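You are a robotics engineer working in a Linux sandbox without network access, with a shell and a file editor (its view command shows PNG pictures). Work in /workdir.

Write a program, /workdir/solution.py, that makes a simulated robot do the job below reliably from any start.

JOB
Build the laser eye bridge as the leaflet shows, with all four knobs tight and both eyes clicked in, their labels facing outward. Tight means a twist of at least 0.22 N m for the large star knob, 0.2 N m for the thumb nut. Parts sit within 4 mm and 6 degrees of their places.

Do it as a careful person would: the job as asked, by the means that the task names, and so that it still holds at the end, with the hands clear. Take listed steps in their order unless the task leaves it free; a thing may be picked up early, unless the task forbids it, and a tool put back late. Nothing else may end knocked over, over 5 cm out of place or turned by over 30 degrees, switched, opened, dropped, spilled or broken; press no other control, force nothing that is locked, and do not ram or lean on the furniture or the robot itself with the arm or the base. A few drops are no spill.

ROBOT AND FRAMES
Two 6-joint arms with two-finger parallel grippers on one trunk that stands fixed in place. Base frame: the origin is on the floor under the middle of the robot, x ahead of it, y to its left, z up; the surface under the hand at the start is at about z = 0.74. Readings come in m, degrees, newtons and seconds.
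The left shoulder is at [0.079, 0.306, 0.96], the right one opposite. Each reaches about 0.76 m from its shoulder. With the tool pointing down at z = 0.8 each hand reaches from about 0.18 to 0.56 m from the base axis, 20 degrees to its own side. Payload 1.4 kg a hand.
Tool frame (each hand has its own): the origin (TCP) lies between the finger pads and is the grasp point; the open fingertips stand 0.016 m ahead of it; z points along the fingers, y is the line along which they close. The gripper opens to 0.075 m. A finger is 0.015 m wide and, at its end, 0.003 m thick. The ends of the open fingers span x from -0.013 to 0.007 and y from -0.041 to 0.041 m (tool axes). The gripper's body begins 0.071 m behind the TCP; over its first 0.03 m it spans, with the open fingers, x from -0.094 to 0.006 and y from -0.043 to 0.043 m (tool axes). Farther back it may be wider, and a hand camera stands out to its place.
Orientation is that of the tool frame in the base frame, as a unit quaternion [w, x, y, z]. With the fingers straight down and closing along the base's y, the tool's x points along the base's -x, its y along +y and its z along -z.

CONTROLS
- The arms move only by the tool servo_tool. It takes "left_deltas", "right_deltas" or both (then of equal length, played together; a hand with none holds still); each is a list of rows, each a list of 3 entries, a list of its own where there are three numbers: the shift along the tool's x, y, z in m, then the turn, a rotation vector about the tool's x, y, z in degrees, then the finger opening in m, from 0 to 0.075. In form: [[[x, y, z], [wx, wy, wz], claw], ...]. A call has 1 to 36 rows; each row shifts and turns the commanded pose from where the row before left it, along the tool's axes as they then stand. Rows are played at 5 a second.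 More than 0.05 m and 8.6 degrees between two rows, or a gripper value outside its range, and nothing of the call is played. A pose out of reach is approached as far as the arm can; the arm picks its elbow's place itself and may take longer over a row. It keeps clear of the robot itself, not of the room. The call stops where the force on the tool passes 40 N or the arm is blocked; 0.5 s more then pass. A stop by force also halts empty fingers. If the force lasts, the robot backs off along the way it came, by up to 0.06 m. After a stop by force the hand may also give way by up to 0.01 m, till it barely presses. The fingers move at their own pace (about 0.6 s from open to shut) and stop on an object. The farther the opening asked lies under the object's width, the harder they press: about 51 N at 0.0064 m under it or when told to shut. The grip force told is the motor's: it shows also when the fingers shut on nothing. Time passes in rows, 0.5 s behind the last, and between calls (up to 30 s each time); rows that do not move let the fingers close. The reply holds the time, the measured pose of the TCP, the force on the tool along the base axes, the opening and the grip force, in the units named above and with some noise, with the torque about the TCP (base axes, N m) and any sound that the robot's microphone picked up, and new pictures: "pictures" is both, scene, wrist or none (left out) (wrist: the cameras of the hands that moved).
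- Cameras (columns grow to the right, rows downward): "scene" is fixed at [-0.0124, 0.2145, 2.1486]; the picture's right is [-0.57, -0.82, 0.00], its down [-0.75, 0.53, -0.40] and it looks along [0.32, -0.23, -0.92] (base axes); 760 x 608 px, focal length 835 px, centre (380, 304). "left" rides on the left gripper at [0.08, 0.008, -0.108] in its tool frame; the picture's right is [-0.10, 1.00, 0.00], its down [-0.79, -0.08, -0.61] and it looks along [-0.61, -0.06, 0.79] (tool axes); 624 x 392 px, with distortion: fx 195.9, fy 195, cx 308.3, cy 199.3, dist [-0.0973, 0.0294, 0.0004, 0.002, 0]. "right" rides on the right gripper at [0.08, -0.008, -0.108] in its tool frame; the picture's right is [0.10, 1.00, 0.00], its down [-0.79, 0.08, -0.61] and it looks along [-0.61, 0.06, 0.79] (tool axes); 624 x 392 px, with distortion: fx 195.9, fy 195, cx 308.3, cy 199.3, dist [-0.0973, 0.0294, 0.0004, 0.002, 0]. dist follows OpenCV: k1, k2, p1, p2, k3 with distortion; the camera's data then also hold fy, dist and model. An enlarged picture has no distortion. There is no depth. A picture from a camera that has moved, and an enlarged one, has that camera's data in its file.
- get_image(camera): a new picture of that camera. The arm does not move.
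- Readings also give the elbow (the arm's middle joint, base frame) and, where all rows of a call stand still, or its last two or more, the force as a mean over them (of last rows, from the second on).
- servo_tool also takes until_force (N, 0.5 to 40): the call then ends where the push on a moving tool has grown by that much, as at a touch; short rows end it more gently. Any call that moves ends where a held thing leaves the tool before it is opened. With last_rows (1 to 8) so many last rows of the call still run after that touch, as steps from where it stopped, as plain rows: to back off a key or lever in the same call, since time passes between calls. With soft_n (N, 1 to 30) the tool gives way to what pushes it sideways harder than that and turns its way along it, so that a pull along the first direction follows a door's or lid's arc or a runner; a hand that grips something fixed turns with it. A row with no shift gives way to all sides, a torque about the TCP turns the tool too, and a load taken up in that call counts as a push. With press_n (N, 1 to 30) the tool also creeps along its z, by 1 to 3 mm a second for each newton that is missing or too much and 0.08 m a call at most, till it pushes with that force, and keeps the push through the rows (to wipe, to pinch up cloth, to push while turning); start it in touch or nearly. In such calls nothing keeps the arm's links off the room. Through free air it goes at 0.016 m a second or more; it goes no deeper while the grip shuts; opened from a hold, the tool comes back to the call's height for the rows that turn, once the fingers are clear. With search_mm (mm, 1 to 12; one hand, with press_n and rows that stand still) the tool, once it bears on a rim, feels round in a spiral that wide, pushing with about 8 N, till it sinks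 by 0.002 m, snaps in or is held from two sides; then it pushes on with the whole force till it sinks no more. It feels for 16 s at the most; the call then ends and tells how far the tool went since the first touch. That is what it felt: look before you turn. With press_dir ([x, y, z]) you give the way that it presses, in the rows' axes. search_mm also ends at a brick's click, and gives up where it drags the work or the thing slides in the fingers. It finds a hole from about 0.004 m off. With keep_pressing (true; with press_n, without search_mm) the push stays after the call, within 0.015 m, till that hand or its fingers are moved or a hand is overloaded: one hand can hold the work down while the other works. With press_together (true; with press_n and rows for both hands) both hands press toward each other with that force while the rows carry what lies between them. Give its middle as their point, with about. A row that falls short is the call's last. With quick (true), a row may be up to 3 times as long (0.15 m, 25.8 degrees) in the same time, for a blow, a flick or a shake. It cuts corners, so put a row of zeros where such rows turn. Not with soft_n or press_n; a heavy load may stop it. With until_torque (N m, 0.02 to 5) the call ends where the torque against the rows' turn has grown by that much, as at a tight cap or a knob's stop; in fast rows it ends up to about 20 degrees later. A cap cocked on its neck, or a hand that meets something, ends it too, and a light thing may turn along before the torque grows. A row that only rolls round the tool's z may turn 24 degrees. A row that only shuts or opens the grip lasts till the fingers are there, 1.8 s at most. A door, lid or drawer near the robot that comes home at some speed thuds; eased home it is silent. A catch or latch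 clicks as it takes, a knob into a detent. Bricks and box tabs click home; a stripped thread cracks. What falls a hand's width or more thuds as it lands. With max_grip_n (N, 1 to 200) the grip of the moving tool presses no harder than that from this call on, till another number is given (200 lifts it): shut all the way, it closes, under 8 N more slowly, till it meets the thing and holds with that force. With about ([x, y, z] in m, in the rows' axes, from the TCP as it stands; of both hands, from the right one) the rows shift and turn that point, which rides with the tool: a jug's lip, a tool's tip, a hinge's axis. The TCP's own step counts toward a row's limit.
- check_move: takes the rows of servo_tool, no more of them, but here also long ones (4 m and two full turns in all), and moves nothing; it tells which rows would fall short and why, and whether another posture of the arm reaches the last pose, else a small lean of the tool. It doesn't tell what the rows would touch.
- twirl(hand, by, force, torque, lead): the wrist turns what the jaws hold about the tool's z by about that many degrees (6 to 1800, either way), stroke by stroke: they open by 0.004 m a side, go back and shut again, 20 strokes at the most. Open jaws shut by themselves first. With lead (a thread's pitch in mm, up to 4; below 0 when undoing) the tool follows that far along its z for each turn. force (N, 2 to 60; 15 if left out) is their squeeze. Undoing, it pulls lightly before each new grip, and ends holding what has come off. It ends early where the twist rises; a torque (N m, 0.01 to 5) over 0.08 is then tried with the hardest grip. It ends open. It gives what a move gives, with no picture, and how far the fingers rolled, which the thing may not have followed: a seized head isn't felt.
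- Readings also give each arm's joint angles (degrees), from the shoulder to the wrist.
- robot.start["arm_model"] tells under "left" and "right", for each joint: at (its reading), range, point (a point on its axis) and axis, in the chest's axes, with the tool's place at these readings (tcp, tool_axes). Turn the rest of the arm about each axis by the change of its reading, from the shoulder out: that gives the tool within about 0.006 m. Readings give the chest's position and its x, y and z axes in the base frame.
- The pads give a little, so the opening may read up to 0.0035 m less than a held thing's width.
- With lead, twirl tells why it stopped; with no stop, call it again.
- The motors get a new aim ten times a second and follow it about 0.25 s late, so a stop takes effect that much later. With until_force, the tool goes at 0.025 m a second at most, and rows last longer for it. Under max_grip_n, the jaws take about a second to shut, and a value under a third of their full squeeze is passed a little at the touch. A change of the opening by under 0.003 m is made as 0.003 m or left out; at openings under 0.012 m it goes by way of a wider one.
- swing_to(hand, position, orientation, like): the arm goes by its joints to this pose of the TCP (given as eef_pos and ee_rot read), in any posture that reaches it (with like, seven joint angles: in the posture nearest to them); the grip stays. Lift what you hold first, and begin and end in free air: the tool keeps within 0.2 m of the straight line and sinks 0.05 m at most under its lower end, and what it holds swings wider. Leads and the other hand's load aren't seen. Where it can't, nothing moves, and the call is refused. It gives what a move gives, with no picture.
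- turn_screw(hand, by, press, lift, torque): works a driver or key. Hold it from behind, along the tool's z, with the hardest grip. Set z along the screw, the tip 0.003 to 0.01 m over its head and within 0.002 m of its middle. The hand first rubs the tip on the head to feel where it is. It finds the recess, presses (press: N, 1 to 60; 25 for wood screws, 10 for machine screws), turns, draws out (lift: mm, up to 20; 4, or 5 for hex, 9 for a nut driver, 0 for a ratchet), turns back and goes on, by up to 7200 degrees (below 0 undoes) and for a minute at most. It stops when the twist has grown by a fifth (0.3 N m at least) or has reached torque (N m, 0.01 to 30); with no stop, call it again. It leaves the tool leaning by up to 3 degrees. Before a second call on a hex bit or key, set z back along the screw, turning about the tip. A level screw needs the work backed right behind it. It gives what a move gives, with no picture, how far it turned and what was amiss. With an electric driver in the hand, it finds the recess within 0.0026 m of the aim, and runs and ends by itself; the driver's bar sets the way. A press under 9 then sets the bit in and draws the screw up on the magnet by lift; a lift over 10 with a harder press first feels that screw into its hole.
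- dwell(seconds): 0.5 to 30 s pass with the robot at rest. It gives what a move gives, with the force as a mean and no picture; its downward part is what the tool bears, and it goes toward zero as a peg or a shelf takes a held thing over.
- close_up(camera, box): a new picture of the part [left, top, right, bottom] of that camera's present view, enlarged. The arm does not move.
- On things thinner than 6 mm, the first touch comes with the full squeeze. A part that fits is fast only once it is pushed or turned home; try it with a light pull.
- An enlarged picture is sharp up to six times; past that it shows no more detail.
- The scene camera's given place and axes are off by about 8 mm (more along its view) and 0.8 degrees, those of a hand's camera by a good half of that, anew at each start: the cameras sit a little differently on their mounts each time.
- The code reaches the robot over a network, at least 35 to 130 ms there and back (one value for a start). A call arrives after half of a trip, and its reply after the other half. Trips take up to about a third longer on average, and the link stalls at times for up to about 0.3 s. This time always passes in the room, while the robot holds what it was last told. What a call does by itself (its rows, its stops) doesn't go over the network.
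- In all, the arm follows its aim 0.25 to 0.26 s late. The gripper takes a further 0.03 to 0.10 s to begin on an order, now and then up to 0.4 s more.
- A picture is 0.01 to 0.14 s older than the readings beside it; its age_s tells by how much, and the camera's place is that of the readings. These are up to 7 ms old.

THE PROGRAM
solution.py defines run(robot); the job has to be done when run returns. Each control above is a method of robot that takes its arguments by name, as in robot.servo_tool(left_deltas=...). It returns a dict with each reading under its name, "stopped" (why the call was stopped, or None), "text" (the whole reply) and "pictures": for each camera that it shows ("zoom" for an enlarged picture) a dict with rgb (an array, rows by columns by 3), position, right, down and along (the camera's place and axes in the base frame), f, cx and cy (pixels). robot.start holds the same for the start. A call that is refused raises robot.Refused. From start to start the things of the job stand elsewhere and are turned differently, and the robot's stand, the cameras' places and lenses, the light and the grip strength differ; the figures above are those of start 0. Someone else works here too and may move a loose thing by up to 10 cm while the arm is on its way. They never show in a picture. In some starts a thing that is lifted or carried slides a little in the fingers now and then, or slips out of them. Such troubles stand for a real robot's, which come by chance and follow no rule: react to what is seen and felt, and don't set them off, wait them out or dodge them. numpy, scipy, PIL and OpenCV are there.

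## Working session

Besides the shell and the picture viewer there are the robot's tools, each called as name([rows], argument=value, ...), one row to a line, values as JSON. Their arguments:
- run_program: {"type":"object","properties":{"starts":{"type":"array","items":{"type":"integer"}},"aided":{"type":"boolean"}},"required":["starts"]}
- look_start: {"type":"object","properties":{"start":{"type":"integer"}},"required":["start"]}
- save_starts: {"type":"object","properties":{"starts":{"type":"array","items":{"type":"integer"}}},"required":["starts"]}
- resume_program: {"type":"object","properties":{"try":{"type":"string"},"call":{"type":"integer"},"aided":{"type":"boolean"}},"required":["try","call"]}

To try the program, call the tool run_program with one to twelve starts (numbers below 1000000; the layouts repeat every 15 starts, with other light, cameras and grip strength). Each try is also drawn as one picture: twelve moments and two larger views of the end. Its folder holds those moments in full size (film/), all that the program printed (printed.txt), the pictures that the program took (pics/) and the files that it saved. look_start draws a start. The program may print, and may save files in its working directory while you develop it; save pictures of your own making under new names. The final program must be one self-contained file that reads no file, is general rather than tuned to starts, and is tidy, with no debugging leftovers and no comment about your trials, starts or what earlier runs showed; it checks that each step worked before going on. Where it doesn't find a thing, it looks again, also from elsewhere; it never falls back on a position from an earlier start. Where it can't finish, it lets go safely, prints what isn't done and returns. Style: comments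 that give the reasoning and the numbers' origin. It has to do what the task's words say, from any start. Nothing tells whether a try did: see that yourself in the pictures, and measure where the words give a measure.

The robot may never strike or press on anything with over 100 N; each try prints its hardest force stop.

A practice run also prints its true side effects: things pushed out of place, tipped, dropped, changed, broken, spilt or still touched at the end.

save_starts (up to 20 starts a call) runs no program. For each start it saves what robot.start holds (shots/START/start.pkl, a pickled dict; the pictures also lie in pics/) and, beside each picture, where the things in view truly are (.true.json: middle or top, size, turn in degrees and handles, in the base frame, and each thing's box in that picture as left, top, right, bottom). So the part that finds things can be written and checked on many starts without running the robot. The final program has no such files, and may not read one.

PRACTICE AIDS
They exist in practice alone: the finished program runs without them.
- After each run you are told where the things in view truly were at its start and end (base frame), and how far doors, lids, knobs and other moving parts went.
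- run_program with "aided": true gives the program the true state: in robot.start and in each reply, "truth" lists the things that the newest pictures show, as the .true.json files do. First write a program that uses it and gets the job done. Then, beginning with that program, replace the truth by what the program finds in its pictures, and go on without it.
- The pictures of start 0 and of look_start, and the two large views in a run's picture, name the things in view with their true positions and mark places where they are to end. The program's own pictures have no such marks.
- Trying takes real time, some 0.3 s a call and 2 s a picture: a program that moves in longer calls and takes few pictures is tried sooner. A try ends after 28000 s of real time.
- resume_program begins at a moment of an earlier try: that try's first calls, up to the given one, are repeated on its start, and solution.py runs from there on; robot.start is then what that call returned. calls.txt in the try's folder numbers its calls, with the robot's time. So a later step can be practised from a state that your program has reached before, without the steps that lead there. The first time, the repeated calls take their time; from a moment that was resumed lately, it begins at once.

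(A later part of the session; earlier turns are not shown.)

```bash
cd /workdir; cat src/70_*.py src/75_*.py
```

```text
# ----------------------------------------------------------------------------------------------
# Taking, carrying and setting down
# ----------------------------------------------------------------------------------------------

class Handling:
    def __init__(self, bench):
        self.bench = bench

    def sight(self, camera, thing, radius=0.012):
        """Measures a resting thing anew, in the camera's own reckoning, and returns the picture.
        None if the thing is not near where it was."""
        kind, sigma, T = thing.kind, spread([5, 5, 2.5], [1, 1, 6]), thing.kind.settled(thing.T)
        view = self.bench.look(camera, place(T, kind.corners), radius)
        others = self.bench.around(thing.middle, 0.15, [thing])
        found = steady_fit(kind.shape, T, [view], sigma, others=others)
        if found.quality < SURE:
            away = 6 * MM * unit((thing.middle - view.T[:3, 3]) * [1, 1, 0])
            turned = about(thing.middle, turn(2, kind.headings(T, min(10 * DEG, 4 * MM / kind.radius)))) @ T
            poses = (frame(p=np.outer(np.arange(-2, 3), away))[:, None] @ turned).reshape(-1, 4, 4)
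            other = locate(kind.shape, poses, [view], radius, sigma, others, level=False, tries=5)
            found = other if beats(other, found) else found
        if found.quality < FOUND:
            return None
        thing.T = kind.nearest(found.T, T)
        thing.sure &= not kind.markings or length(difference(thing.T, T)[3:]) < 30 * DEG
        return view

    def votes(self, thing, T, view):
        """For each flip of T: 1 for every marking that the picture shows, -1 for one that it should and does not."""
        eye, votes = view.T[:3, 3], np.zeros(len(thing.kind.flips))
        for (index, pose), mark in itertools.product(enumerate(T @ thing.kind.flips), thing.kind.markings):
            points = place(pose, mark.points)
            shown = view.shows(points) & (unit(eye - points) @ pose[:3, :3] @ mark.normal > np.cos(72 * DEG))
            for shape, other in self.bench.around(pose[:3, 3], 0.15, [thing]):
                shown[shown] = ~shape.hides(place(inverse(other), points[shown]), place(inverse(other), eye))
            if shown.all(0).mean() > 0.3:
                inside, beside = np.log(view.sample(view.project(points[:, shown.all(0)])[0]).mean(1) + 5)
                votes[index] += 1 if (inside - beside) @ mark.tint > mark.least else -1
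        return votes

    def orient(self, thing):
        """Tells by its markings which way round a resting thing lies."""
        kind, votes = thing.kind, np.zeros(len(thing.kind.flips))
        faces = [(place(T, mark.points[0].mean(0)), T[:3, :3] @ mark.normal)
                 for T in thing.T @ kind.flips for mark in kind.markings]
        for arm in self.bench.vantages(*np.swapaxes(faces, 0, 1), [thing]):
            view = self.sight(arm, thing)
            if not view:
                self.bench.forget(thing)
                return
            votes += self.votes(thing, thing.T, view)
            if (votes == votes.max()).sum() == 1:
                thing.T, thing.sure = thing.T @ kind.flips[votes.argmax()], True
                return
        raise Mishap("the markings of the %s cannot be made out" % kind.name)

    def see_held(self, arm, views=None):
        """Measures how the thing sits in the hand. It can slide along the pads and swivel between them."""
        kind, pinch = arm.held.kind, arm.tool @ frame(p=PINCH)
        T = arm.tool @ arm.in_hand
        views = views or [self.bench.look(arm, place(T, kind.corners), 0.012)]
        others = self.bench.around(pinch[:3, 3], 0.15, [arm.held])
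        found = steady_fit(kind.shape, T, views, spread([3, 1, 3], [2, 4, 2]), others=others, axes=pinch)
        if found.quality < 0.72:
            views = [self.bench.look(arm, place(T, kind.corners), 0.05)] + views
            swivels = pinch @ turn(1, np.arange(-48, 49, 6) * DEG) @ inverse(pinch)
            poses = (shift(z=-np.arange(0, kind.radius, 0.012))[:, None] @ swivels @ T).reshape(-1, 4, 4)
            fits = [steady_fit(kind.shape, guess, views, spread([8, 3, 8], 8), others=others, axes=pinch)
                    for guess in [T, arm.held.T] + seek(kind.shape, poses, views[0], 0.012, others, level=False)[:5]]
            fits = [each for each in fits if Obstacles(kind.obstacles(each.T)).distances(pinch[:3, 3]).min() < 0.012]
            found = max([found] + [each for each in fits if beats(each, found)], key=lambda each: each.quality)
        if found.quality < FOUND:
            raise Mishap("the %s cannot be made out in the hand" % kind.name)
        arm.in_hand = inverse(arm.tool) @ found.T

    def check_hold(self, arm, views=None, leeway=1.):
        """Measures the held thing anew; if it has moved by more than a few millimetres, the plan is void."""
        before, kind = arm.in_hand, arm.held.kind
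        self.see_held(arm, views)
        moved = difference(arm.in_hand @ frame(p=kind.middle), before @ frame(p=kind.middle)) / leeway
        if length(moved[:3]) > 3 * MM or length(moved[3:]) > 4 * DEG:
            raise Mishap("the %s has slid in the fingers" % kind.name)

    def carry(self, arm, T):
        """Brings the held thing over the pose T."""
        self.bench.go(arm, self.above(arm, T @ inverse(arm.in_hand), arm.width))
        self.check_hold(arm)

    def pick(self, thing, choice):
        """Takes a thing. False if, seen from close by, it lies otherwise than the choice assumed."""
        arm, kind, assumed = choice.arm, thing.kind, thing.T
        grasp = inverse(assumed) @ choice.tool
        self.bench.go(arm, self.above(arm, choice.tool, choice.opening), choice.opening)
        for height in (0.012, 0):
            if not self.sight(arm, thing):
                self.bench.forget(thing)
                return False
            if length(place(thing.T, kind.corners) - place(assumed, kind.corners)).max() > 0.012:
                return False
            arm.line(shift(z=height) @ thing.T @ grasp)
        arm.settle(thing.T @ grasp, spread([1.8, 1.8, 1.3], 2), rounds=3)
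        self.sight(arm, thing)
        arm.grip(0)
        if arm.width < 3 * MM:
            arm.grip(choice.opening)
            self.rise(arm)
            raise Mishap("the fingers shut on nothing")
        arm.held, arm.in_hand = thing, self.squeezed(thing, inverse(arm.tool) @ thing.T)
        self.rise(arm)
        self.see_held(arm)
        if place(arm.tool @ arm.in_hand, kind.middle)[2] < thing.middle[2] + 4 * MM:
            self.let_go(arm)
            self.rise(arm)
            raise Mishap("the %s has slid through the fingers" % kind.name)
        return True

    @staticmethod
    def squeezed(thing, in_hand):
        """Where the jaws will have pushed a thing: onto the nearest of its grips."""
        grasps = (thing.kind.copies[:, None] @ thing.kind.grasps).reshape(-1, 4, 4)
        pinches = in_hand @ grasps @ frame(p=PINCH)
        best = pinches[np.argmin(length(pinches[:, :3, 3] - PINCH) + 0.02 * length(pinches[:, :3, 1] - Y))]
        align = frame(Rotation.align_vectors([Y], [best[:3, 1]])[0].as_matrix())
        return shift(y=-best[1, 3]) @ about(best[:3, 3], align) @ in_hand

    def let_go(self, arm):
        """Opens without a jolt, and at first only a little, so that the thing settles between the pads."""
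        arm.relax()
        width = arm.width
        arm.grip(min(width + 3.5 * MM, OPEN))
        arm.held = None
        arm.relax()
        arm.grip(min(width + RELEASE, OPEN))

    def above(self, arm, tool, width):
        """The lowest posture straight over `tool` in which hand and load are clear of everything."""
        links = arm.true.links(shift(z=np.arange(0.01, 0.13, 0.005)) @ tool)
        links = links[:max(1, np.argmax(np.r_[room(links), -1] < -2 * DEG))]
        gaps = self.bench.obstacles().gap(*arm.balls(links, width, arm.load))
        return links[np.argmax(np.minimum(gaps, 0.8 * BERTH) + 1e-6 * (np.arange(len(links)) >= 4))]

    def rise(self, arm):
        """Straight up, or at the end of the arm's reach by the shoulder alone."""
        arm.aim, goal = arm.links, self.above(arm, arm.tool, arm.width)
        if min(room(goal), room(arm.links)) < -2 * DEG:
            arm.nudge(-LIFT * arm.dip(np.eye(4)), np.linspace(0, 1, 7)[1:])
        else:
            arm.line(arm.true.tool(goal))

    def put_down(self, arm, T):
        thing = arm.held
        self.carry(arm, shift(z=0.01) @ T)
        self.land(arm, T)
        if not self.sight(arm, thing):
            self.bench.forget(thing)

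    def land(self, arm, T):
        thing, tool = arm.held, T @ inverse(arm.in_hand)
        arm.line(shift(z=5 * MM) @ tool)
        arm.settle(shift(z=5 * MM) @ tool, spread([5, 5, 1.5], [1.5, 1.5, 5]), rounds=2)
        # The table's height is known to 2 or 3 mm; the soft arm takes up the excess with a few newtons.
        arm.follow(arm.straight(shift(z=-2.5 * MM) @ tool, 0.15), free=False)
        thing.T = thing.kind.resting(T, place(arm.tool @ arm.in_hand, thing.kind.middle))
        self.let_go(arm)
        self.rise(arm)

    def set_aside(self, arm):
        """For a thing that is held too awkwardly for anything else: lays it on a free patch, as flat as will go."""
        thing, obstacles = arm.held, Obstacles(self.bench.obstacles().rows[1:])
        tools = self.bench.postures(arm)[1]
        lowest = np.minimum((tools[:, 2, :3] @ arm.load.T).min(1), tools[:, 2, :3] @ PINCH - 0.014)
        tools = shift(z=TABLE - lowest - tools[:, 2, 3]) @ tools
        middles = (tools @ arm.in_hand @ frame(p=thing.kind.middle))[:, :3, 3]
        costs = 200 * middles[:, 2] + 60 * length(middles[:, :2] - [0.33, 0.15 * arm.side]) ** 2
        best = np.argsort(costs)[:1500]
        free = obstacles.gap(arm.load @ np.swapaxes(tools[best, :3, :3], 1, 2) + tools[best, None, :3, 3], 0)
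        costs = costs[best] - 500 * free + strain(arm, tools[best], arm.width + RELEASE, UP_AND_DOWN, obstacles)
        tool = tools[best[costs.argmin()]]
        self.bench.go(arm, self.above(arm, shift(z=0.02) @ tool, arm.width))
        self.land(arm, tool @ arm.in_hand)
        self.bench.forget(thing)
# ----------------------------------------------------------------------------------------------
# Joining a held part to the bridge
# ----------------------------------------------------------------------------------------------

HOVER = 4 * MM                  # the gap at which a part is lined up
TOUCH = 2.5                     # newtons with which a part is slid over its seat or started on its thread
# Where such a slide leads, along and across the line of sight. The part trails it by some 2 mm.
SWEEP = np.array([(6, 0), (-6, 0), (6, 1.2), (-6, -1.2), (0, 0)]) * MM
BITE = 8 * MM                   # how far past the rim a part is sent at first; on the rim that makes 1 or 2 N


class Joining(Handling):
    def nominal(self, seat):
        return self.bench.all_of(BASE)[0].T @ seat.local

    def see_seat(self, arm, seat, views, part):
        """The seat's pose in the arm's own reckoning, from the outlines of what is built there."""
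        bench, nominal = self.bench, self.nominal(seat)
        reach = 0.025 if seat.kind is EYE else 0.09
        built = [thing for thing in bench.things if not thing.loose and thing.kind in seat.supports
                 and Obstacles(thing.kind.obstacles(thing.T)).distances(place(nominal, seat.marks)).min() < reach]
        axes = frame(p=place(nominal, seat.marks.mean(0) + seat.depth * UP))
        shape = Shape()
        for thing in built:
            shape.add(thing.kind.shape, inverse(nominal) @ thing.T)
        others = bench.around(nominal[:3, 3], 0.15, built + [arm.held, seat.thing]) + [(seat.kind.shape, part)]
        # The calibration is good to a millimetre or two, and knows the tilt better than any picture.
        # Only a hanger can stand askew: it has play round its stud, and the posts in their sockets.
        sigma = spread(1.5, [0.5, 0.5, 2] if seat.kind is EYE else [0.05, 0.05, 0.4])
        found = steady_fit(shape, nominal, views, sigma, others=others, axes=axes)
        if found.quality < FOUND - 0.2:          # bright metal and threads show their edges poorly
            raise Mishap("the seat of the %s cannot be made out" % seat.kind.name)
        if seat.screwed:                # a post's stud has play in the bar
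            stud = fit(stud_shape(1, seat.depth / MM), found.T, views, spread([0.4, 0.4, 0.1], 0.05), SHORT_REACH,
                       others, axes)
            found = stud if stud.quality > FOUND - 0.15 and stud.support > 20 else found
        return found.T

    def views_of(self, arm, seat, part):
        """One picture of the part and its seat, and a closer one of each place where they meet."""
        both = np.vstack([place(T, seat.kind.corners) for T in (part, self.nominal(seat))])
        meetings = place(shift(z=seat.depth) @ self.nominal(seat), seat.marks)
        return ([self.bench.look(arm, both, 0.06 if seat.kind is HANGER else 0.03)]
                + [self.bench.look(arm, [point], 0.04 if seat.guided else 0.022) for point in meetings])

    def measure(self, arm, seat, copy):
        """Measures part and seat in the same pictures, so that the camera's own error drops out."""
        views, thing = self.views_of(arm, seat, arm.tool @ arm.in_hand), arm.held
        self.check_hold(arm, views, 2)
        if self.votes(thing, arm.tool @ arm.in_hand, views[0])[0] < 0:
            thing.sure = False
            raise Mishap("the %s is the wrong way round" % thing.kind.name)
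        return self.see_seat(arm, seat, views, arm.tool @ arm.in_hand) @ copy

    def line_up(self, arm, seat, copy):
        """Brings the part to hover where a turn of the shoulder alone takes it onto its seat; returns the seat's pose."""
        mark = frame(p=seat.marks.mean(0))
        for _ in range(5):
            home = self.measure(arm, seat, copy)
            point = arm.in_hand @ mark
            touch = arm.true.links(shift(z=seat.depth) @ home @ shift(y=-MM * seat.guided) @ inverse(arm.in_hand))
            goal = arm.true.tool(touch - HOVER * arm.dip(point)) @ point
            error = difference(goal, arm.tool @ point)
            if np.abs(error / seat.tolerance).max() < 1.2:
                break
            if length(error[:3]) > 4 * MM or length(error[3:]) > 2 * DEG:
                arm.line(goal @ inverse(point), 0.2)
            arm.settle(goal, seat.tolerance, point)
        return home

    def height(self, arm, seat, home):
        """How far the part's marks are above home, at the most."""
        return (place(arm.tool @ arm.in_hand, seat.marks) - place(home, seat.marks))[:, 2].max()

    def slide(self, arm, start, stops):
        """Slides a part that bears on the rim through level offsets from `start`; returns where it got at each."""
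        reached = []
        for a, b in zip([np.zeros(3), *stops], stops):
            arm.bear_down(frame(p=np.linspace(a, b, 2 + int(length(b - a) / (2 * MM)))[1:]) @ start, TOUCH)
            reached.append(place(arm.tool, arm.in_hand[:3, 3]))
        return reached

    def feel(self, arm, seat, home):
        """Searches along the line of sight, in which a picture tells least. A guided part can only be off
        along the bar."""
        sight = home[:3, 0] if seat.guided else unit((home[:3, 3] - arm.camera_pose[:3, 3]) * [1, 1, 0])
        lean = 2 * MM * home[:3, 1] * seat.guided
        arm.aim = arm.links
        self.slide(arm, arm.tool, SWEEP @ [sight, np.cross(UP, sight)] + lean)

    def caught(self, arm):
        """A knob sinks by less than 2 mm before it meets the thread, too little to tell by sight.
        But then it cannot be slid along the bar, the way in which the bridge sways least."""
        along = 6 * MM * self.bench.all_of(BASE)[0].T[:3, 0]
        arm.aim = arm.links
        there, back, _ = self.slide(arm, arm.tool, [along, -along, 0 * along])
        return length(there - back) < 0.8 * length(along)

    def enter(self, arm, seat, T):
        """Gets the part past the rim of its seat; returns the seat's pose."""
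        copy, base = inverse(self.nominal(seat)) @ T, self.bench.all_of(BASE)[0].T
        self.carry(arm, seat.motions(base)[1] @ T)
        arm.line(seat.motions(base)[1] @ T @ inverse(arm.in_hand))
        for _ in range(4):
            home = self.line_up(arm, seat, copy)
            above = arm.tool
            if seat.guided:
                arm.line(frame(p=3 * MM * home[:3, 1]) @ above, 0.15, free=False)
            way = (self.height(arm, seat, home) - seat.depth + BITE) * arm.dip(arm.in_hand)
            arm.nudge(way, np.linspace(0, 1, 7)[1:], free=False, rest=2)
            for search in (False, True):
                if search:
                    self.feel(arm, seat, home)
                if seat.screwed and not (search and self.caught(arm)):
                    continue
                home = self.measure(arm, seat, copy)
                if self.height(arm, seat, home) < seat.depth - (-MM if seat.screwed else min(3 * MM, seat.depth / 3)):
                    return home
            arm.aim = arm.links
            arm.line(shift(z=3 * MM) @ above, 0.15, free=False)
        raise Mishap("the %s does not go into its seat" % seat.kind.name)

    def lower(self, arm, seat, home):
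        """Takes the part the rest of the way, or a knob onto the start of its thread."""
        if seat.kind is POST:           # held lightly, it can swivel and does not wedge
            arm.grip(arm.width - 0.5 * MM)
        arm.aim = arm.links
        if seat.screwed:
            axis = place(arm.tool, arm.in_hand[:3, 3])
            arm.bear_down(about(axis, turn(2, np.linspace(0, -FIRST_TURN, 16))) @ arm.tool, TOUCH)
            return arm.tool @ arm.in_hand
        arm.line(shift(z=-2 * MM) @ home @ inverse(arm.in_hand), 0.15, free=False, rest=2)
        return home

    def gauge(self, arm, seat):
        """Measures a part that was let go: how high it stands over its seat, or None if it is not upright on it."""
        thing = seat.thing
        views, others = self.views_of(arm, seat, thing.T), self.bench.around(thing.middle, 0.15, [thing])
        try:
            home = self.see_seat(arm, seat, views, thing.T) @ inverse(self.nominal(seat)) @ seat.home
        except Mishap:
            return None
        guesses = shift(z=np.linspace(0, seat.depth, 2 + int(seat.depth / 0.008))) @ frame(thing.T[:3, :3], home[:3, 3])
        guesses = sorted(guesses, key=lambda T: length(T[:3, 3] - thing.T[:3, 3]))
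        fits = []
        for guess, twist in itertools.product(guesses, turns(18)[:3 if seat.screwed else 1]):
            fits.append(steady_fit(thing.kind.shape, guess @ twist, views, spread([1, 1, 2], [2, 2, 5]), others=others))
            if fits[-1].quality > SURE:
                break
        found = max(fits, key=lambda each: each.quality)
        if found.quality < FOUND:
            return None
        thing.T = found.T
        errors = place(found.T, seat.marks) - place(home, seat.marks)
        upright = length(errors[:, :2]).max() < 4 * MM and found.T[:3, 2] @ home[:3, 2] > np.cos(5 * DEG)
        return errors[:, 2].max() if upright else None

    def inspect(self, seat, arm=None):
        """Gauges a part from where the arm stands, and if that shows nothing, from elsewhere."""
        points = place(seat.home, seat.kind.balls[::len(seat.kind.balls) // 12])
        toward = unit(UP - 2 * X)           # from the side, where heights show best
        for arm in itertools.chain([arm] if arm else [], self.bench.vantages(points, toward, [seat.thing], 2)):
            height = self.gauge(arm, seat)
            if arm.width < OPEN - 3 * MM:
                self.rise(arm)
            if height is not None:
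                return height
        return None

    def join(self, arm, seat, T):
        thing = arm.held
        thing.T = self.enter(arm, seat, T)
        seat.thing, seat.home = thing, T
        for each in self.bench.arms:
            each.heard = ""
        try:
            thing.T = self.lower(arm, seat, thing.T)
        finally:                        # a part that has caught would pull the bridge out of its sockets
            self.let_go(arm)
        self.accept(seat, arm)

    def accept(self, seat, arm=None):
        """Checks a part that was left on its seat. If it does not sit there, it counts as loose again."""
        thing, height = seat.thing, self.inspect(seat, arm)
        if height is None or height > seat.proud:
            seat.thing = None
            raise Mishap("the %s does not sit in its place" % seat.kind.name)
        thing.T = frame(thing.T[:3, :3], seat.home[:3, 3] + height * UP) if seat.screwed else seat.home
        thing.loose, seat.done = False, not seat.screwed and seat.kind is not EYE
```

```bash
cd /workdir; cat src/80_*.py src/90_*.py
```

```text
# ----------------------------------------------------------------------------------------------
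# Fastening: knobs are screwed down, eyes are pressed home
# ----------------------------------------------------------------------------------------------

PITCH = 1.25 * MM
# A seated knob resists by 0.02 N m more with each degree. About 0.1 N m of a reading is the wrist's
# own friction, so this reading is well over the 0.22 N m that the job asks for.
TIGHT = 0.5
CLICK = 34.                     # newtons; by the task a push fit takes up to about 25
FINGERTIP = np.array([4.5, 0, 15.5]) * MM          # the corner of the fingers that is lowest in a leaning hand


class Fastening(Joining):
    def wrench(self, thing):
        """The best arm, its tool pose at the start of a stroke, and the stroke: a whole number of lobes.

        The arms cannot point straight down this far out, so the leaning hand swings round the knob.
        """
        kind, obstacles = thing.kind, Obstacles(self.bench.obstacles([thing]).rows[1:])
        upright = frame(p=thing.T[:3, 3]) @ turn(2, np.arctan2(thing.T[1, 0], thing.T[0, 0]))
        tools = (upright @ turn(2, -np.arange(0, 360, 10) * DEG))[:, None] @ kind.grasps[kind.costs == 0]
        options = []
        for arm in self.bench.arms:
            costs = strain(arm, tools, kind.widths[0] + RELEASE, shift(z=np.array([-0.008, 0.01])), obstacles, True)
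            for steps in (6, 12, 18):
                worst = np.max([np.roll(costs, -step, 0) for step in range(steps + 1)], 0)
                best = np.unravel_index(worst.argmin(), worst.shape)
                options.append((worst[best] + 24 / steps, arm, tools[best], steps * 10 * DEG))
        cost, *best = min(options, key=lambda option: option[0])
        if np.isinf(cost):
            raise Mishap("no hand can turn the %s" % kind.name)
        return best

    def screw_down(self, seat):
        bench, thing, home = self.bench, seat.thing, seat.home
        (arm, tool, stroke), flats, assumed = self.wrench(thing), thing.kind.widths[0], thing.T
        bench.go(arm, self.above(arm, tool, flats + RELEASE), flats + RELEASE)
        height = self.gauge(arm, seat)
        if height is None:              # hidden from here; the grip will tell whether it is there
            thing.T, height = assumed, assumed[2, 3] - home[2, 3]
        axis = thing.T[:3, 3]
        tool = frame(p=axis - assumed[:3, 3]) @ tool
        arm.line(tool)
        arm.settle(tool, spread(1, 1.5), rounds=3)

        def poses(start, end, step):
            angles = np.linspace(start, end, 2 + int(abs(end - start) / step))[1:]
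            return about(axis, turn(2, -angles)) @ tool

        def angle():
            return -difference(arm.tool, about(axis, turn(2, -stroke / 2)) @ tool)[5] + stroke / 2

        tight, descent = False, PITCH * stroke / (2 * np.pi)
        for count in range(int((height + 2 * PITCH) / descent) + 2):
            # 3 mm under the knob's width, the grip is half as hard as it can be and slips before it can do harm.
            arm.grip(flats - 3 * MM)
            if arm.reply[arm.name + "_finger_force"] < 3:
                arm.grip(flats + RELEASE)
                thing.loose = True
                raise Mishap("the %s is not between the fingers" % thing.kind.name)
            arm.aim = arm.links
            watch = {"until_torque": 0.12} if height < PITCH + descent else {}      # a watched turn is slow
            if arm.bear_down(poses(0, stroke, 7 * DEG), TOUCH * (count < 3), **watch) or arm.twist > TIGHT / 2:
                tight = self.tighten(arm, stroke - angle())
            arm.relax()
            arm.grip(flats + RELEASE)
            if tight:
                break
            sunk = min(descent, max(height, 0))
            height, axis, tool = height - sunk, axis - sunk * UP, shift(z=-sunk) @ tool
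            arm.aim = arm.links
            arm.follow(arm.paced(np.vstack([arm.links, arm.true.links(poses(angle(), 0, 15 * DEG))]), 1.15))
        closing = arm.tool[:3, 1]
        thing.T = frame(p=axis) @ turn(2, np.arctan2(-closing[0], closing[1]))
        seen = self.inspect(seat, arm)
        height = height if seen is None else seen
        thing.T = frame(thing.T[:3, :3], home[:3, 3] + height * UP)
        if not tight or height > 2 * MM:
            raise Mishap("the %s is not tight yet" % thing.kind.name)
        seat.done = True

    @staticmethod
    def tighten(arm, room_left):
        """Turns on with the hardest grip, in steps that add 0.3 N m at the most. True once the knob is tight."""
        arm.grip(0)
        arm.aim, start = arm.links, arm.tool
        for angle in np.arange(2 * DEG, min(room_left + 8 * DEG, 50 * DEG), 2 * DEG):
            arm.bear_down([about(place(start, PINCH), turn(2, -angle)) @ start], 0)
            if arm.twist > TIGHT:
                return True
        return False

    def press_home(self, seat):
        """Pushes an eye down with the shut fingertips, harder step by step, till it is heard to snap in."""
        bench, thing = self.bench, seat.thing
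        if not self.snapped():
            top = place(seat.home, 2 * thing.kind.middle)
            tools = np.array([frame(p=top + aside * MM * Y) @ pointing(heading * DEG, tilt * DEG) @ frame(p=-FINGERTIP)
                              for aside in (-6, 0, 6) for heading in range(-50, 51, 10) for tilt in range(30, 66, 5)])
            obstacles = Obstacles(bench.obstacles([thing]).rows[1:])
            costs = [strain(arm, tools, 0, shift(z=np.array([-0.004, 0.015])), obstacles, True) for arm in bench.arms]
            side, best = np.unravel_index(np.argmin(costs), np.shape(costs))
            arm, over = bench.arms[side], shift(z=0.012) @ tools[best]
            bench.go(arm, self.above(arm, over, 0), 0)
            arm.line(over)
            if self.gauge(arm, seat) is not None:
                over = frame(p=place(thing.T, 2 * thing.kind.middle) - top) @ over
            arm.settle(shift(z=-7 * MM) @ over, spread(1, 3), rounds=4)
            arm.line(shift(z=-0.013) @ over, 0.15, free=False)
            # Aimed at the posts' feet, the push does not tip the bridge.
            feet = place(bench.all_of(BASE)[0].T, [seat.local[0, 3], 0, SOCKET_FLOOR * MM])
            arm.aim, tool, way = arm.links, arm.tool, unit(feet - top)
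            for force in np.arange(4, CLICK + 1, 3):
                if arm.bear_down([tool], force, way) or self.snapped():
                    break
            arm.bear_down([arm.tool] * 6, np.linspace(force, 0, 6), way)
            arm.line(over, 0.15, free=False)
            height, thing.T = self.inspect(seat, arm), seat.home
            seat.pushes += 1
            # A snap can go unheard; an eye that is all the way down after two full pushes is in.
            if not self.snapped() and not (seat.pushes > 1 and height is not None and height < MM):
                raise Mishap("the %s has not clicked in" % thing.kind.name)
        seat.done = True

    def snapped(self):
        return any(sound in arm.heard for arm in self.bench.arms for sound in ("snap", "click"))


# ----------------------------------------------------------------------------------------------
# The job
# ----------------------------------------------------------------------------------------------

TRIES = 40                      # steps, mishaps included, that one seat may take; it needs 2 to 6
PATIENCE = 4                    # mishaps with one grasp, after which the part is taken anew


class Job:
    def __init__(self, robot):
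        self.bench = Bench(robot)
        self.survey, self.hands, self.seats = Survey(self.bench), Fastening(self.bench), leaflet_steps()
        self.fumbles = 0

    def get_ready(self):
        bench = self.bench
        for arm in bench.arms:
            arm.swing(arm.home)
            arm.take_stock()
        if not self.survey.find([BASE]):
            raise GiveUp("the base is nowhere to be seen")
        Calibrator(bench).run()
        self.survey.find()
        bench.unknown = [] if bench.all_of(LEAFLET) else UNSURVEYED[1:]

    def holder(self):
        return next((arm for arm in self.bench.arms if arm.held), None)

    def loose(self, kind):
        return [thing for thing in self.bench.all_of(kind) if thing.loose]

    def open_seats(self, kind):
        return [seat for seat in self.seats if seat.kind is kind and not seat.done]

    def advance(self, seat):
        """Takes one step toward filling a seat; True once that is done."""
        if self.holder():
            self.deliver(self.holder(), self.holder().held.kind is not seat.kind)
        elif not seat.thing:
            self.fetch(seat)
        elif seat.thing.loose:
            self.hands.accept(seat)
        elif seat.screwed:
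            self.hands.screw_down(seat)
        else:
            self.hands.press_home(seat)
        return seat.done

    def fetch(self, seat):
        self.survey.catch_up()
        if not self.loose(seat.kind):
            self.survey.refuted = []
            self.survey.find([seat.kind])
        if not self.loose(seat.kind):
            raise GiveUp("the %s is nowhere to be seen" % seat.kind.name)
        options = [(Plan(self.bench, thing, seat).pick(), thing) for thing in self.loose(seat.kind) if thing.sure]
        options = [(choice, thing) for choice, thing in options if np.isfinite(choice.cost)]
        unsure = [thing for thing in self.loose(seat.kind) if not thing.sure]
        if options:
            choice, thing = min(options, key=lambda option: option[0].cost)
            self.hands.pick(thing, choice)
        elif unsure:
            self.hands.orient(min(unsure, key=lambda thing: thing.middle[0]))
        else:
            raise GiveUp("the %s is out of reach" % seat.kind.name)

    def deliver(self, arm, to_table):
        """Takes the held thing to its seat, or to a place on the way there."""
        seat, index, T = self.open_seats(arm.held.kind)[0], None, None
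        if self.fumbles < 2 * PATIENCE:
            to_table = to_table or not arm.held.sure or self.fumbles >= PATIENCE
            index, T = Plan(self.bench, arm.held, seat).put(arm, to_table)
        if index is None:
            self.hands.set_aside(arm)
        elif index:
            self.hands.put_down(arm, T)
        else:
            self.hands.join(arm, seat, T)

    def bring_forward(self):
        """Takes one step in fetching the parts that the bridge would put almost out of reach; True if none is left."""
        if self.holder():
            self.deliver(self.holder(), True)
        self.survey.catch_up()
        base = self.bench.all_of(BASE)[0]
        for thing in self.bench.things:
            x, y, _ = place(inverse(base.T), thing.middle)
            if thing.loose and thing.kind is not POST and y > 0 and abs(x) < 0.25:
                seat = self.open_seats(thing.kind)[-1]
                bridge = [row for each in self.seats[:self.seats.index(seat)]
                          for row in each.kind.obstacles(base.T @ each.local)]
                plan = Plan(self.bench, thing, seat)
                if Plan(self.bench, thing, seat, bridge).ease() > plan.ease() + REGRASP:
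                    choice = plan.pick(to_table=True)
                    if np.isfinite(choice.cost):
                        self.hands.pick(thing, choice)
                        return False
        return True

    def recover(self):
        """After a mishap: notes what has left the hands, and draws them back from whatever they touch."""
        bench = self.bench
        reply = bench.robot.dwell(seconds=1)
        for arm in bench.arms:
            arm.take(reply)
            if arm.held and arm.width < 3 * MM:
                arm.held.T = arm.tool @ arm.in_hand
                bench.forget(arm.held)
                arm.held = None
            if np.abs(arm.sent - arm.q).max() > 4 * DEG:
                arm.swing(arm.q)
            if bench.obstacles().gap(*arm.balls(arm.links, arm.width, arm.load)) < BERTH / 2:
                self.hands.rise(arm)

    def persist(self, step, tries=TRIES):
        """Repeats a step through mishaps till it tells that it is done. False if it never does."""
        shaken = False
        for _ in range(tries):
            try:
                if shaken:
                    shaken = False
                    self.recover()
                if not self.holder():
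                    self.fumbles = 0
                if step():
                    return True
            except (Mishap, self.bench.robot.Refused) as mishap:
                print("Step not done, as %s; trying again." % mishap)
                shaken, self.fumbles = True, self.fumbles + 1
        return False

    def build(self):
        for seat in self.seats:
            if seat is self.seats[1]:           # the last moment at which nothing tall stands on the base
                self.persist(self.bring_forward, 12)
            if not self.persist(lambda: self.advance(seat)):
                raise GiveUp("the %s cannot be put in its place" % seat.kind.name)

    def stand_clear(self):
        """Sets down whatever is still held, and takes both hands away."""
        self.recover()
        if self.holder():
            self.deliver(self.holder(), True)
        for arm in self.bench.arms:
            self.bench.park(arm)
        return True


def run(robot):
    job = Job(robot)
    try:
        job.get_ready()
        job.build()
        print("The bridge is built: all four knobs are tight and both eyes are clicked in.")
    except (GiveUp, Mishap, robot.Refused) as reason:
        undone = ", ".join(seat.kind.name for seat in job.seats if not seat.done)
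        print("Stopped, as %s. Not in place and fast: %s." % (reason, undone))
    if not job.persist(job.stand_clear, 12):
        print("The hands could not be taken away.")
```

```bash
cd /workdir; cat src/50_*.py src/55_*.py
```

```text
# ----------------------------------------------------------------------------------------------
# The bench: what stands where, looking at it, and moving through it
# ----------------------------------------------------------------------------------------------

PARTS = {BAR: 1, STRIP: 1, POST: 2, HANGER: 2, EYE: 2, STAR_KNOB: 2, THUMB_NUT: 2, SPACER: 2}
FURNITURE = [(shift(0.5, 0, TABLE - 0.5), 2, 2, 0.5, 0, 0),           # the table
             (shift(0, 0, 0.8), 0.165, 0.47, 0.1, 0, 0)]              # the stand that carries the arms
# Until the table is surveyed, the hands stay over the height of a post and short of the leaflet's top.
UNSURVEYED = [(shift(0.6, 0, TABLE), 0.45, 1, 0.165, 0, 0), (shift(1, 0, TABLE), 0.25, 1, 0.26, 0, 0)]
BERTH = 0.02                    # kept from everything in transit; the arm cuts corners by about half of it


class Thing:
    """A thing and its pose. It is loose while it is a part that is not built in yet, and `sure`
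    once no flip of that pose is in question."""

    def __init__(self, kind, T):
        self.kind, self.T, self.loose, self.sure = kind, T, kind in PARTS, not kind.markings

    @property
    def middle(self):
        return place(self.T, self.kind.middle)


class SceneCamera:
    name = "scene"

    def __init__(self, robot):
        self.camera_pose = given_pose(robot.start["pictures"]["scene"])
        self.lens = self.view(robot.start["pictures"]["scene"])

    def view(self, picture):
        return View(picture, self.name, self.camera_pose)


class Bench:
    def __init__(self, robot):
        self.robot, self.scene = robot, SceneCamera(robot)
        self.arms = [Arm(robot, "left"), Arm(robot, "right")]
        self.things, self.unknown = [], UNSURVEYED
        self.lost = []                  # things that a close look has not found where they were thought to be
        self.chance = np.random.default_rng(0)

    def all_of(self, kind):
        return [thing for thing in self.things if thing.kind is kind]

    def forget(self, thing):
        self.things.remove(thing)
        self.lost.append(thing)

    def around(self, point, radius, without=()):
        """Shapes and poses of the things that come within `radius` of a point."""
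        return [(thing.kind.shape, thing.T) for thing in self.things
                if thing not in without and length(thing.middle - point) < radius + thing.kind.radius]

    # -- pictures ------------------------------------------------------------------------------

    def look(self, camera, points=None, margin=0.):
        """A new picture, enlarged round the given points if there are any."""
        if points is None:
            picture = self.robot.get_image(camera=camera.name)["pictures"][camera.name]
        else:
            lens = camera.lens
            lens.T = camera.camera_pose
            pixels = np.clip(lens.project(points)[0], 0, lens.size)
            low, high = pixels.min(0), pixels.max(0)
            size = (high - low + 2 * lens.pixels(np.mean(points, 0), margin)) / lens.size
            size = np.clip(size.max(), 1 / 6, 0.98) * lens.size            # sharp up to six times
            corner = np.clip((low + high - size) / 2, 0, lens.size - size)
            box = [int(value) for value in (*corner, *(corner + size))]
            picture = self.robot.close_up(camera=camera.name, box=box)["pictures"]["zoom"]
        view = camera.view(picture)
        for arm in self.arms:
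            if arm is not camera:
                centres, radii = arm.all_balls()
                view.paint_balls(view.mask, centres, radii + 0.01)
        return view

    def postures(self, arm):
        """Random postures with a fairly upright hand over the table, and their tool poses."""
        low, high = np.array([[-85, -15, 31, 10, -45, -85], [85, 75, 130, 78, 45, 85]]) * DEG
        links = self.chance.uniform(low, high, (40000, 6))
        tools = arm.true.tool(links)
        good = (np.abs(tools[:, 2, 3] - TABLE - 0.18) < 0.14) & (tools[:, 2, 2] < -np.cos(50 * DEG))
        return links[good], tools[good]

    def vantages(self, points, normals, without=(), count=3):
        """Takes a hand to one place after another from which it sees well the points on faces with
        these normals, and yields its arm there."""
        options = []
        for arm in self.arms:
            links, tools = self.postures(arm)
            eyes = (tools @ arm.true.mount)[:, :3, 3]
            sight = eyes[:, None] - points
            worth = (np.clip((unit(sight) * normals).sum(2), 0.3, 0.65) - 0.3) / np.maximum(length(sight), 0.2)
            best = np.argsort(-worth.mean(1))[:2000]
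            worth = worth[best] * arm.sees(tools[best], points, OPEN)
            order = np.argsort(-worth.mean(1))[:400]
            order = order[self.obstacles().gap(*arm.balls(links[best[order]], OPEN)) > 0.025][:80]
            for i, each in zip(best[order], worth[order]):
                for shape, T in self.around(points.mean(0), 0.15, without):
                    each = each * ~shape.hides(place(inverse(T), points), place(inverse(T), eyes[i]))
                options.append((each.mean() - 0.02 * length(links[i] - arm.links), arm, links[i], eyes[i]))
        for _ in range(count):
            if options:
                _, arm, links, eye = max(options, key=lambda option: option[0])
                options = [option for option in options if length(option[3] - eye) > 0.07]
                self.go(arm, links, OPEN)
                yield arm

    # -- moving --------------------------------------------------------------------------------

    def obstacles(self, without=(), arm=None):
        """All but the given things; for an arm, also the other arm."""
        rows = FURNITURE + self.unknown
        for thing in self.things:
            if thing not in without and all(thing is not each.held for each in self.arms):
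                rows = rows + thing.kind.obstacles(thing.T, 0 if thing.kind in PARTS or thing.kind is BASE else 3 * MM)
        for other in self.arms:
            if arm is not None and other is not arm:
                centres, radii = other.all_balls()
                rows = rows + [(frame(p=centre), 0, 0, 0, 0, radius + 0.02)
                               for centre, radius in zip(centres, radii) if radius > 0.03]
                rows.append((other.tool @ shift(z=-0.05), 0.1, 0.07, 0.07, 0, 0))
        return Obstacles(rows)

    def route(self, arm, goal, width, berth=BERTH):
        """Joint-space corners of a free way to `goal`: direct, else over raised or random waypoints."""
        obstacles, load = self.obstacles(arm=arm), arm.load
        ends = np.array([arm.aim, goal])
        tips, gaps = arm.true.tool(ends)[:, :3, 3], obstacles.gap(*arm.balls(ends, width, load))
        checked = {}

        def free(a, b):
            key = (a.tobytes(), b.tobytes())
            if key not in checked:
                path = np.linspace(a, b, 3 + int(np.abs(b - a) @ [1, 1, 1, 0.6, 0.6, 0.3] / (2 * DEG)))
                # Near a tight end the berth may be less; it has to widen on the way out.
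                away = length(arm.true.tool(path)[:, None, :3, 3] - tips)
                need = np.minimum((gaps + 0.2 * np.maximum(away - 0.02, 0)).min(1), berth) - 2 * MM
                checked[key] = all((obstacles.gap(*arm.balls(path[part::4], width, load)) >= need[part::4]).all()
                                   for part in (2, 0, 1, 3) if part < len(path))
            return checked[key]

        def raised(links):
            moves = [(0, 0), (7, 0), (15, 0), (15, 20), (28, 0), (28, 25), (42, 15)]
            return [np.clip(links + np.array([0, -up - back, back, up, 0, 0]) * DEG,
                            np.minimum(links, JOINT_LOW), np.maximum(links, JOINT_HIGH)) for up, back in moves]

        starts, finishes = ([via for via in raised(end) if free(end, via)] for end in ends)
        pairs = sorted(itertools.product(starts, finishes), key=lambda pair: length(np.array(pair) - ends).sum())
        for a, b in pairs:
            if free(a, b):
                return [ends[0], a, b, goal]
        for _ in range(60 if pairs else 0):
            a, b = pairs[self.chance.integers(len(pairs))]
            via = np.clip((a + b) / 2 + self.chance.normal([0, -20, 10, 0, 0, 0], 20) * DEG, JOINT_LOW, JOINT_HIGH)
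            if free(a, via) and free(via, b):
                return [ends[0], a, via, b, goal]
        if berth > BERTH / 3:
            return self.route(arm, goal, width, berth / 2)
        raise Mishap("there is no free way for the %s hand" % arm.name)

    def go(self, arm, goal, opening=None, pace=1.):
        """Takes an arm to the given links, after the other has made room."""
        for other in self.arms:
            if other is not arm and goal is not arm.home:
                self.park(other)
        if not arm.held and opening is not None and opening < arm.opening:
            arm.grip(opening)
        stopped = arm.follow(arm.paced(self.route(arm, goal, arm.width), pace))
        if stopped:
            raise Mishap("the %s hand was stopped on its way: %s" % (arm.name, stopped))
        if not arm.held and opening is not None and opening > arm.opening:
            arm.grip(opening)

    def park(self, arm):
        if np.abs(arm.links - arm.home).max() > 5 * DEG:
            self.go(arm, arm.home)


# ----------------------------------------------------------------------------------------------
# Finding the things
# ----------------------------------------------------------------------------------------------

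class Survey:
    def __init__(self, bench):
        self.bench, self.refuted = bench, []

    def catch_up(self):
        """Looks whether someone has moved things, and searches for those that were lost."""
        lost, self.bench.lost = self.bench.lost, []
        self.refuted += lost
        self.scan(self.bench.scene)
        for thing in lost:
            self.find([thing.kind], thing.middle)

    def missing(self):
        wanted = {BASE: 1, LEAFLET: 1, RACK: 1, **PARTS}
        return [kind for kind, count in wanted.items() if len(self.bench.all_of(kind)) < count]

    def viewpoints(self, near=None):
        """The scene camera, a close look round the place `near`, and the hands' cameras from high over the table."""
        bench = self.bench
        for arm in bench.arms:
            bench.park(arm)
        yield bench.scene
        if near is not None:
            yield from bench.vantages(np.r_[near[:2], TABLE] + MM * circle(120, 0, n=12), UP, count=2)
        stops = []
        for arm, (heading, out, tilt) in itertools.product(bench.arms, (
                (-25, 0.28, 15), (15, 0.28, 15), (-55, 0.3, 10), (-40, 0.42, 25), (0, 0.42, 25), (40, 0.3, 10))):
            heading *= arm.side * DEG
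            T = frame(p=np.r_[arm.shoulder[:2], 1.] + out * level_axis(heading / DEG)) @ pointing(heading, tilt * DEG)
            stops.append((0 if near is None else length(place(T, [0, 0, 0.28]) - near), arm, arm.true.links(T)))
        for _, arm, links in sorted(stops, key=lambda stop: stop[0]):
            try:
                bench.go(arm, links)
                yield arm
            except Mishap:
                continue

    def find(self, kinds=None, near=None):
        """Looks from more and more places till none of the kinds is missing."""
        cameras = self.viewpoints(near)
        while any(kinds is None or kind in kinds for kind in self.missing()):
            camera = next(cameras, None)
            if camera is None:
                return False
            self.scan(camera, kinds)
        return True

    def scan(self, camera, kinds=None):
        """Forgets loose things that are not where they were, and puts names to unexplained patches."""
        bench = self.bench
        wide = bench.look(camera)
        for arm in bench.arms:
            if arm.held:
                wide.paint(wide.mask, arm.held.kind.shape, arm.tool @ arm.in_hand, 4 * MM)
        table = TableMap(wide, wide.mask)
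        for thing in list(bench.things):
            if thing.loose and thing.kind is not POST and self.filled(table, thing.kind, thing.T, thing) < 0.3:
                bench.things.remove(thing)
        tried = []
        while True:
            wanted = [kind for kind in self.missing() if kinds is None or kind in kinds]
            known = np.zeros_like(wide.mask)
            for thing in bench.things:
                wide.paint(known, thing.kind.shape, thing.T, 4 * MM if thing.kind in PARTS else 7 * MM)
            blobs = [blob for blob in table.blobs(known) if self.suspects(blob, wanted)
                     and not any(colour == blob.colour and length(blob.points.mean(0) - middle) < 6 * MM
                                 for middle, colour in tried)]
            if not blobs:
                return
            blob = max(blobs, key=lambda blob: len(blob.points))
            if not self.identify(camera, table, blob, self.suspects(blob, wanted)):
                tried.append((blob.points.mean(0), blob.colour))

    def filled(self, table, kind, T, thing=None):
        """The share of a thing's silhouette that stands out from the table; 1 if little of it is in view."""
        if any(thing is not None and arm.held is thing for arm in self.bench.arms):
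            return 1.
        own, others = np.zeros((2,) + table.view.mask.shape, np.uint8)
        table.view.paint(own, kind.shape, T)
        for other in self.bench.things:
            if other is not thing:
                table.view.paint(others, other.kind.shape, other.T)
        cells = table.covers(own)
        shown = cells & table.seen & ~table.covers(others)
        return table.odd[shown].mean() if shown.sum() > max(0.6 * cells.sum(), 20) else 1.

    @staticmethod
    def suspects(blob, kinds):
        """The kinds whose colour and size would make such a patch, even if half hidden or not alone."""
        area, span = len(blob.points) * CELL ** 2, length(np.ptp(blob.points, axis=0))
        return [kind for kind in kinds if kind.colour == blob.colour and span > 0.7 * kind.radius
                and (kind is LEAFLET) == (area > 0.045) and area > (0.012 if kind is BASE else 0)]

    def identify(self, camera, table, blob, kinds):
        bench, wide = self.bench, table.view
        view = wide if kinds == [LEAFLET] else bench.look(camera, blob.points[::3], 0.02)
        pixel, offsets = wide.project(blob.points)[0].mean(0), blob.points - blob.points.mean(0)
        long_way = np.linalg.eigh(offsets.T @ offsets)[1][:, 2]
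        others = bench.around(blob.points.mean(0), 0.15 + length(offsets).max())
        sigma = spread([15, 15, 2], [0.4, 0.4, 10]) if len(bench.things) else spread(15, [2, 2, 10])
        best, score = None, FOUND
        if camera is bench.scene:           # it is not to repeat what a closer look has shown to be wrong
            kinds = [kind for kind in kinds if not any(thing.kind is kind and length(
                wide.at_height(pixel, thing.middle[2]) - thing.middle) < 0.015 for thing in self.refuted)]
        for usual in (True, False):
            for kind in kinds:
                for rest in kind.rests[:1] if usual else kind.rests[1:]:
                    middle = wide.at_height(pixel, place(rest, kind.middle)[2])
                    poses = [kind.resting(turn(2, heading) @ rest, middle)
                             for heading in self.headings(kind, rest, long_way)]
                    radius = 0.012 + abs(length(offsets).max() - kind.radius)
                    if kind is LEAFLET:
                        poses, radius = self.leaflet_poses(blob), 0.06
                    found = locate(kind.shape, poses, [view], radius, sigma, others)
                    if found.quality > score and self.plausible(kind, found, view, table):
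                        best, score = Thing(kind, found.T), found.quality
            if score > 0.8:
                break
        if best:
            bench.things.append(best)
            if best.kind is RACK:
                self.posts_in(best, camera)
        return best

    def plausible(self, kind, found, view, table):
        whole = View.__new__(View)
        whole.__dict__.update(view.__dict__, shows=lambda points: np.ones(len(points), bool))
        return (found.support > 0.4 * len(outline(kind.shape, found.T, whole).points)
                and self.filled(table, kind, found.T) > 0.45)

    @staticmethod
    def headings(kind, rest, long_way):
        """A long thing lies along its patch; a compact one may be turned any way."""
        headings = kind.headings(rest, min(12 * DEG, 6 * MM / kind.radius))
        corners = place(rest, kind.corners)[:, :2]
        sizes, axes = np.linalg.eigh(np.cov(corners.T))
        if sizes[1] > 6 * sizes[0] and kind.radius > 0.06:
            across = turn(2, headings)[:, :2, :2] @ axes[:, 0] @ long_way[:2]
            headings = headings[np.abs(across) < np.sin(12 * DEG)]
        return headings

    @staticmethod
    def leaflet_poses(blob):
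        """The board stands on the near edge of its patch and faces the robot."""
        near = blob.points[blob.points[:, 0] < blob.points[:, 0].min() + 0.07]
        foot = np.r_[near[:, 0].mean() - 0.02, near[:, 1].mean(), TABLE]
        return frame(p=foot) @ turn(2, np.arange(-120, -59, 2) * DEG)

    def posts_in(self, rack, camera):
        bench = self.bench
        for hole in RACK_HOLES:
            if POST in self.missing():
                bench.things.append(Thing(POST, rack.T @ hole))
```

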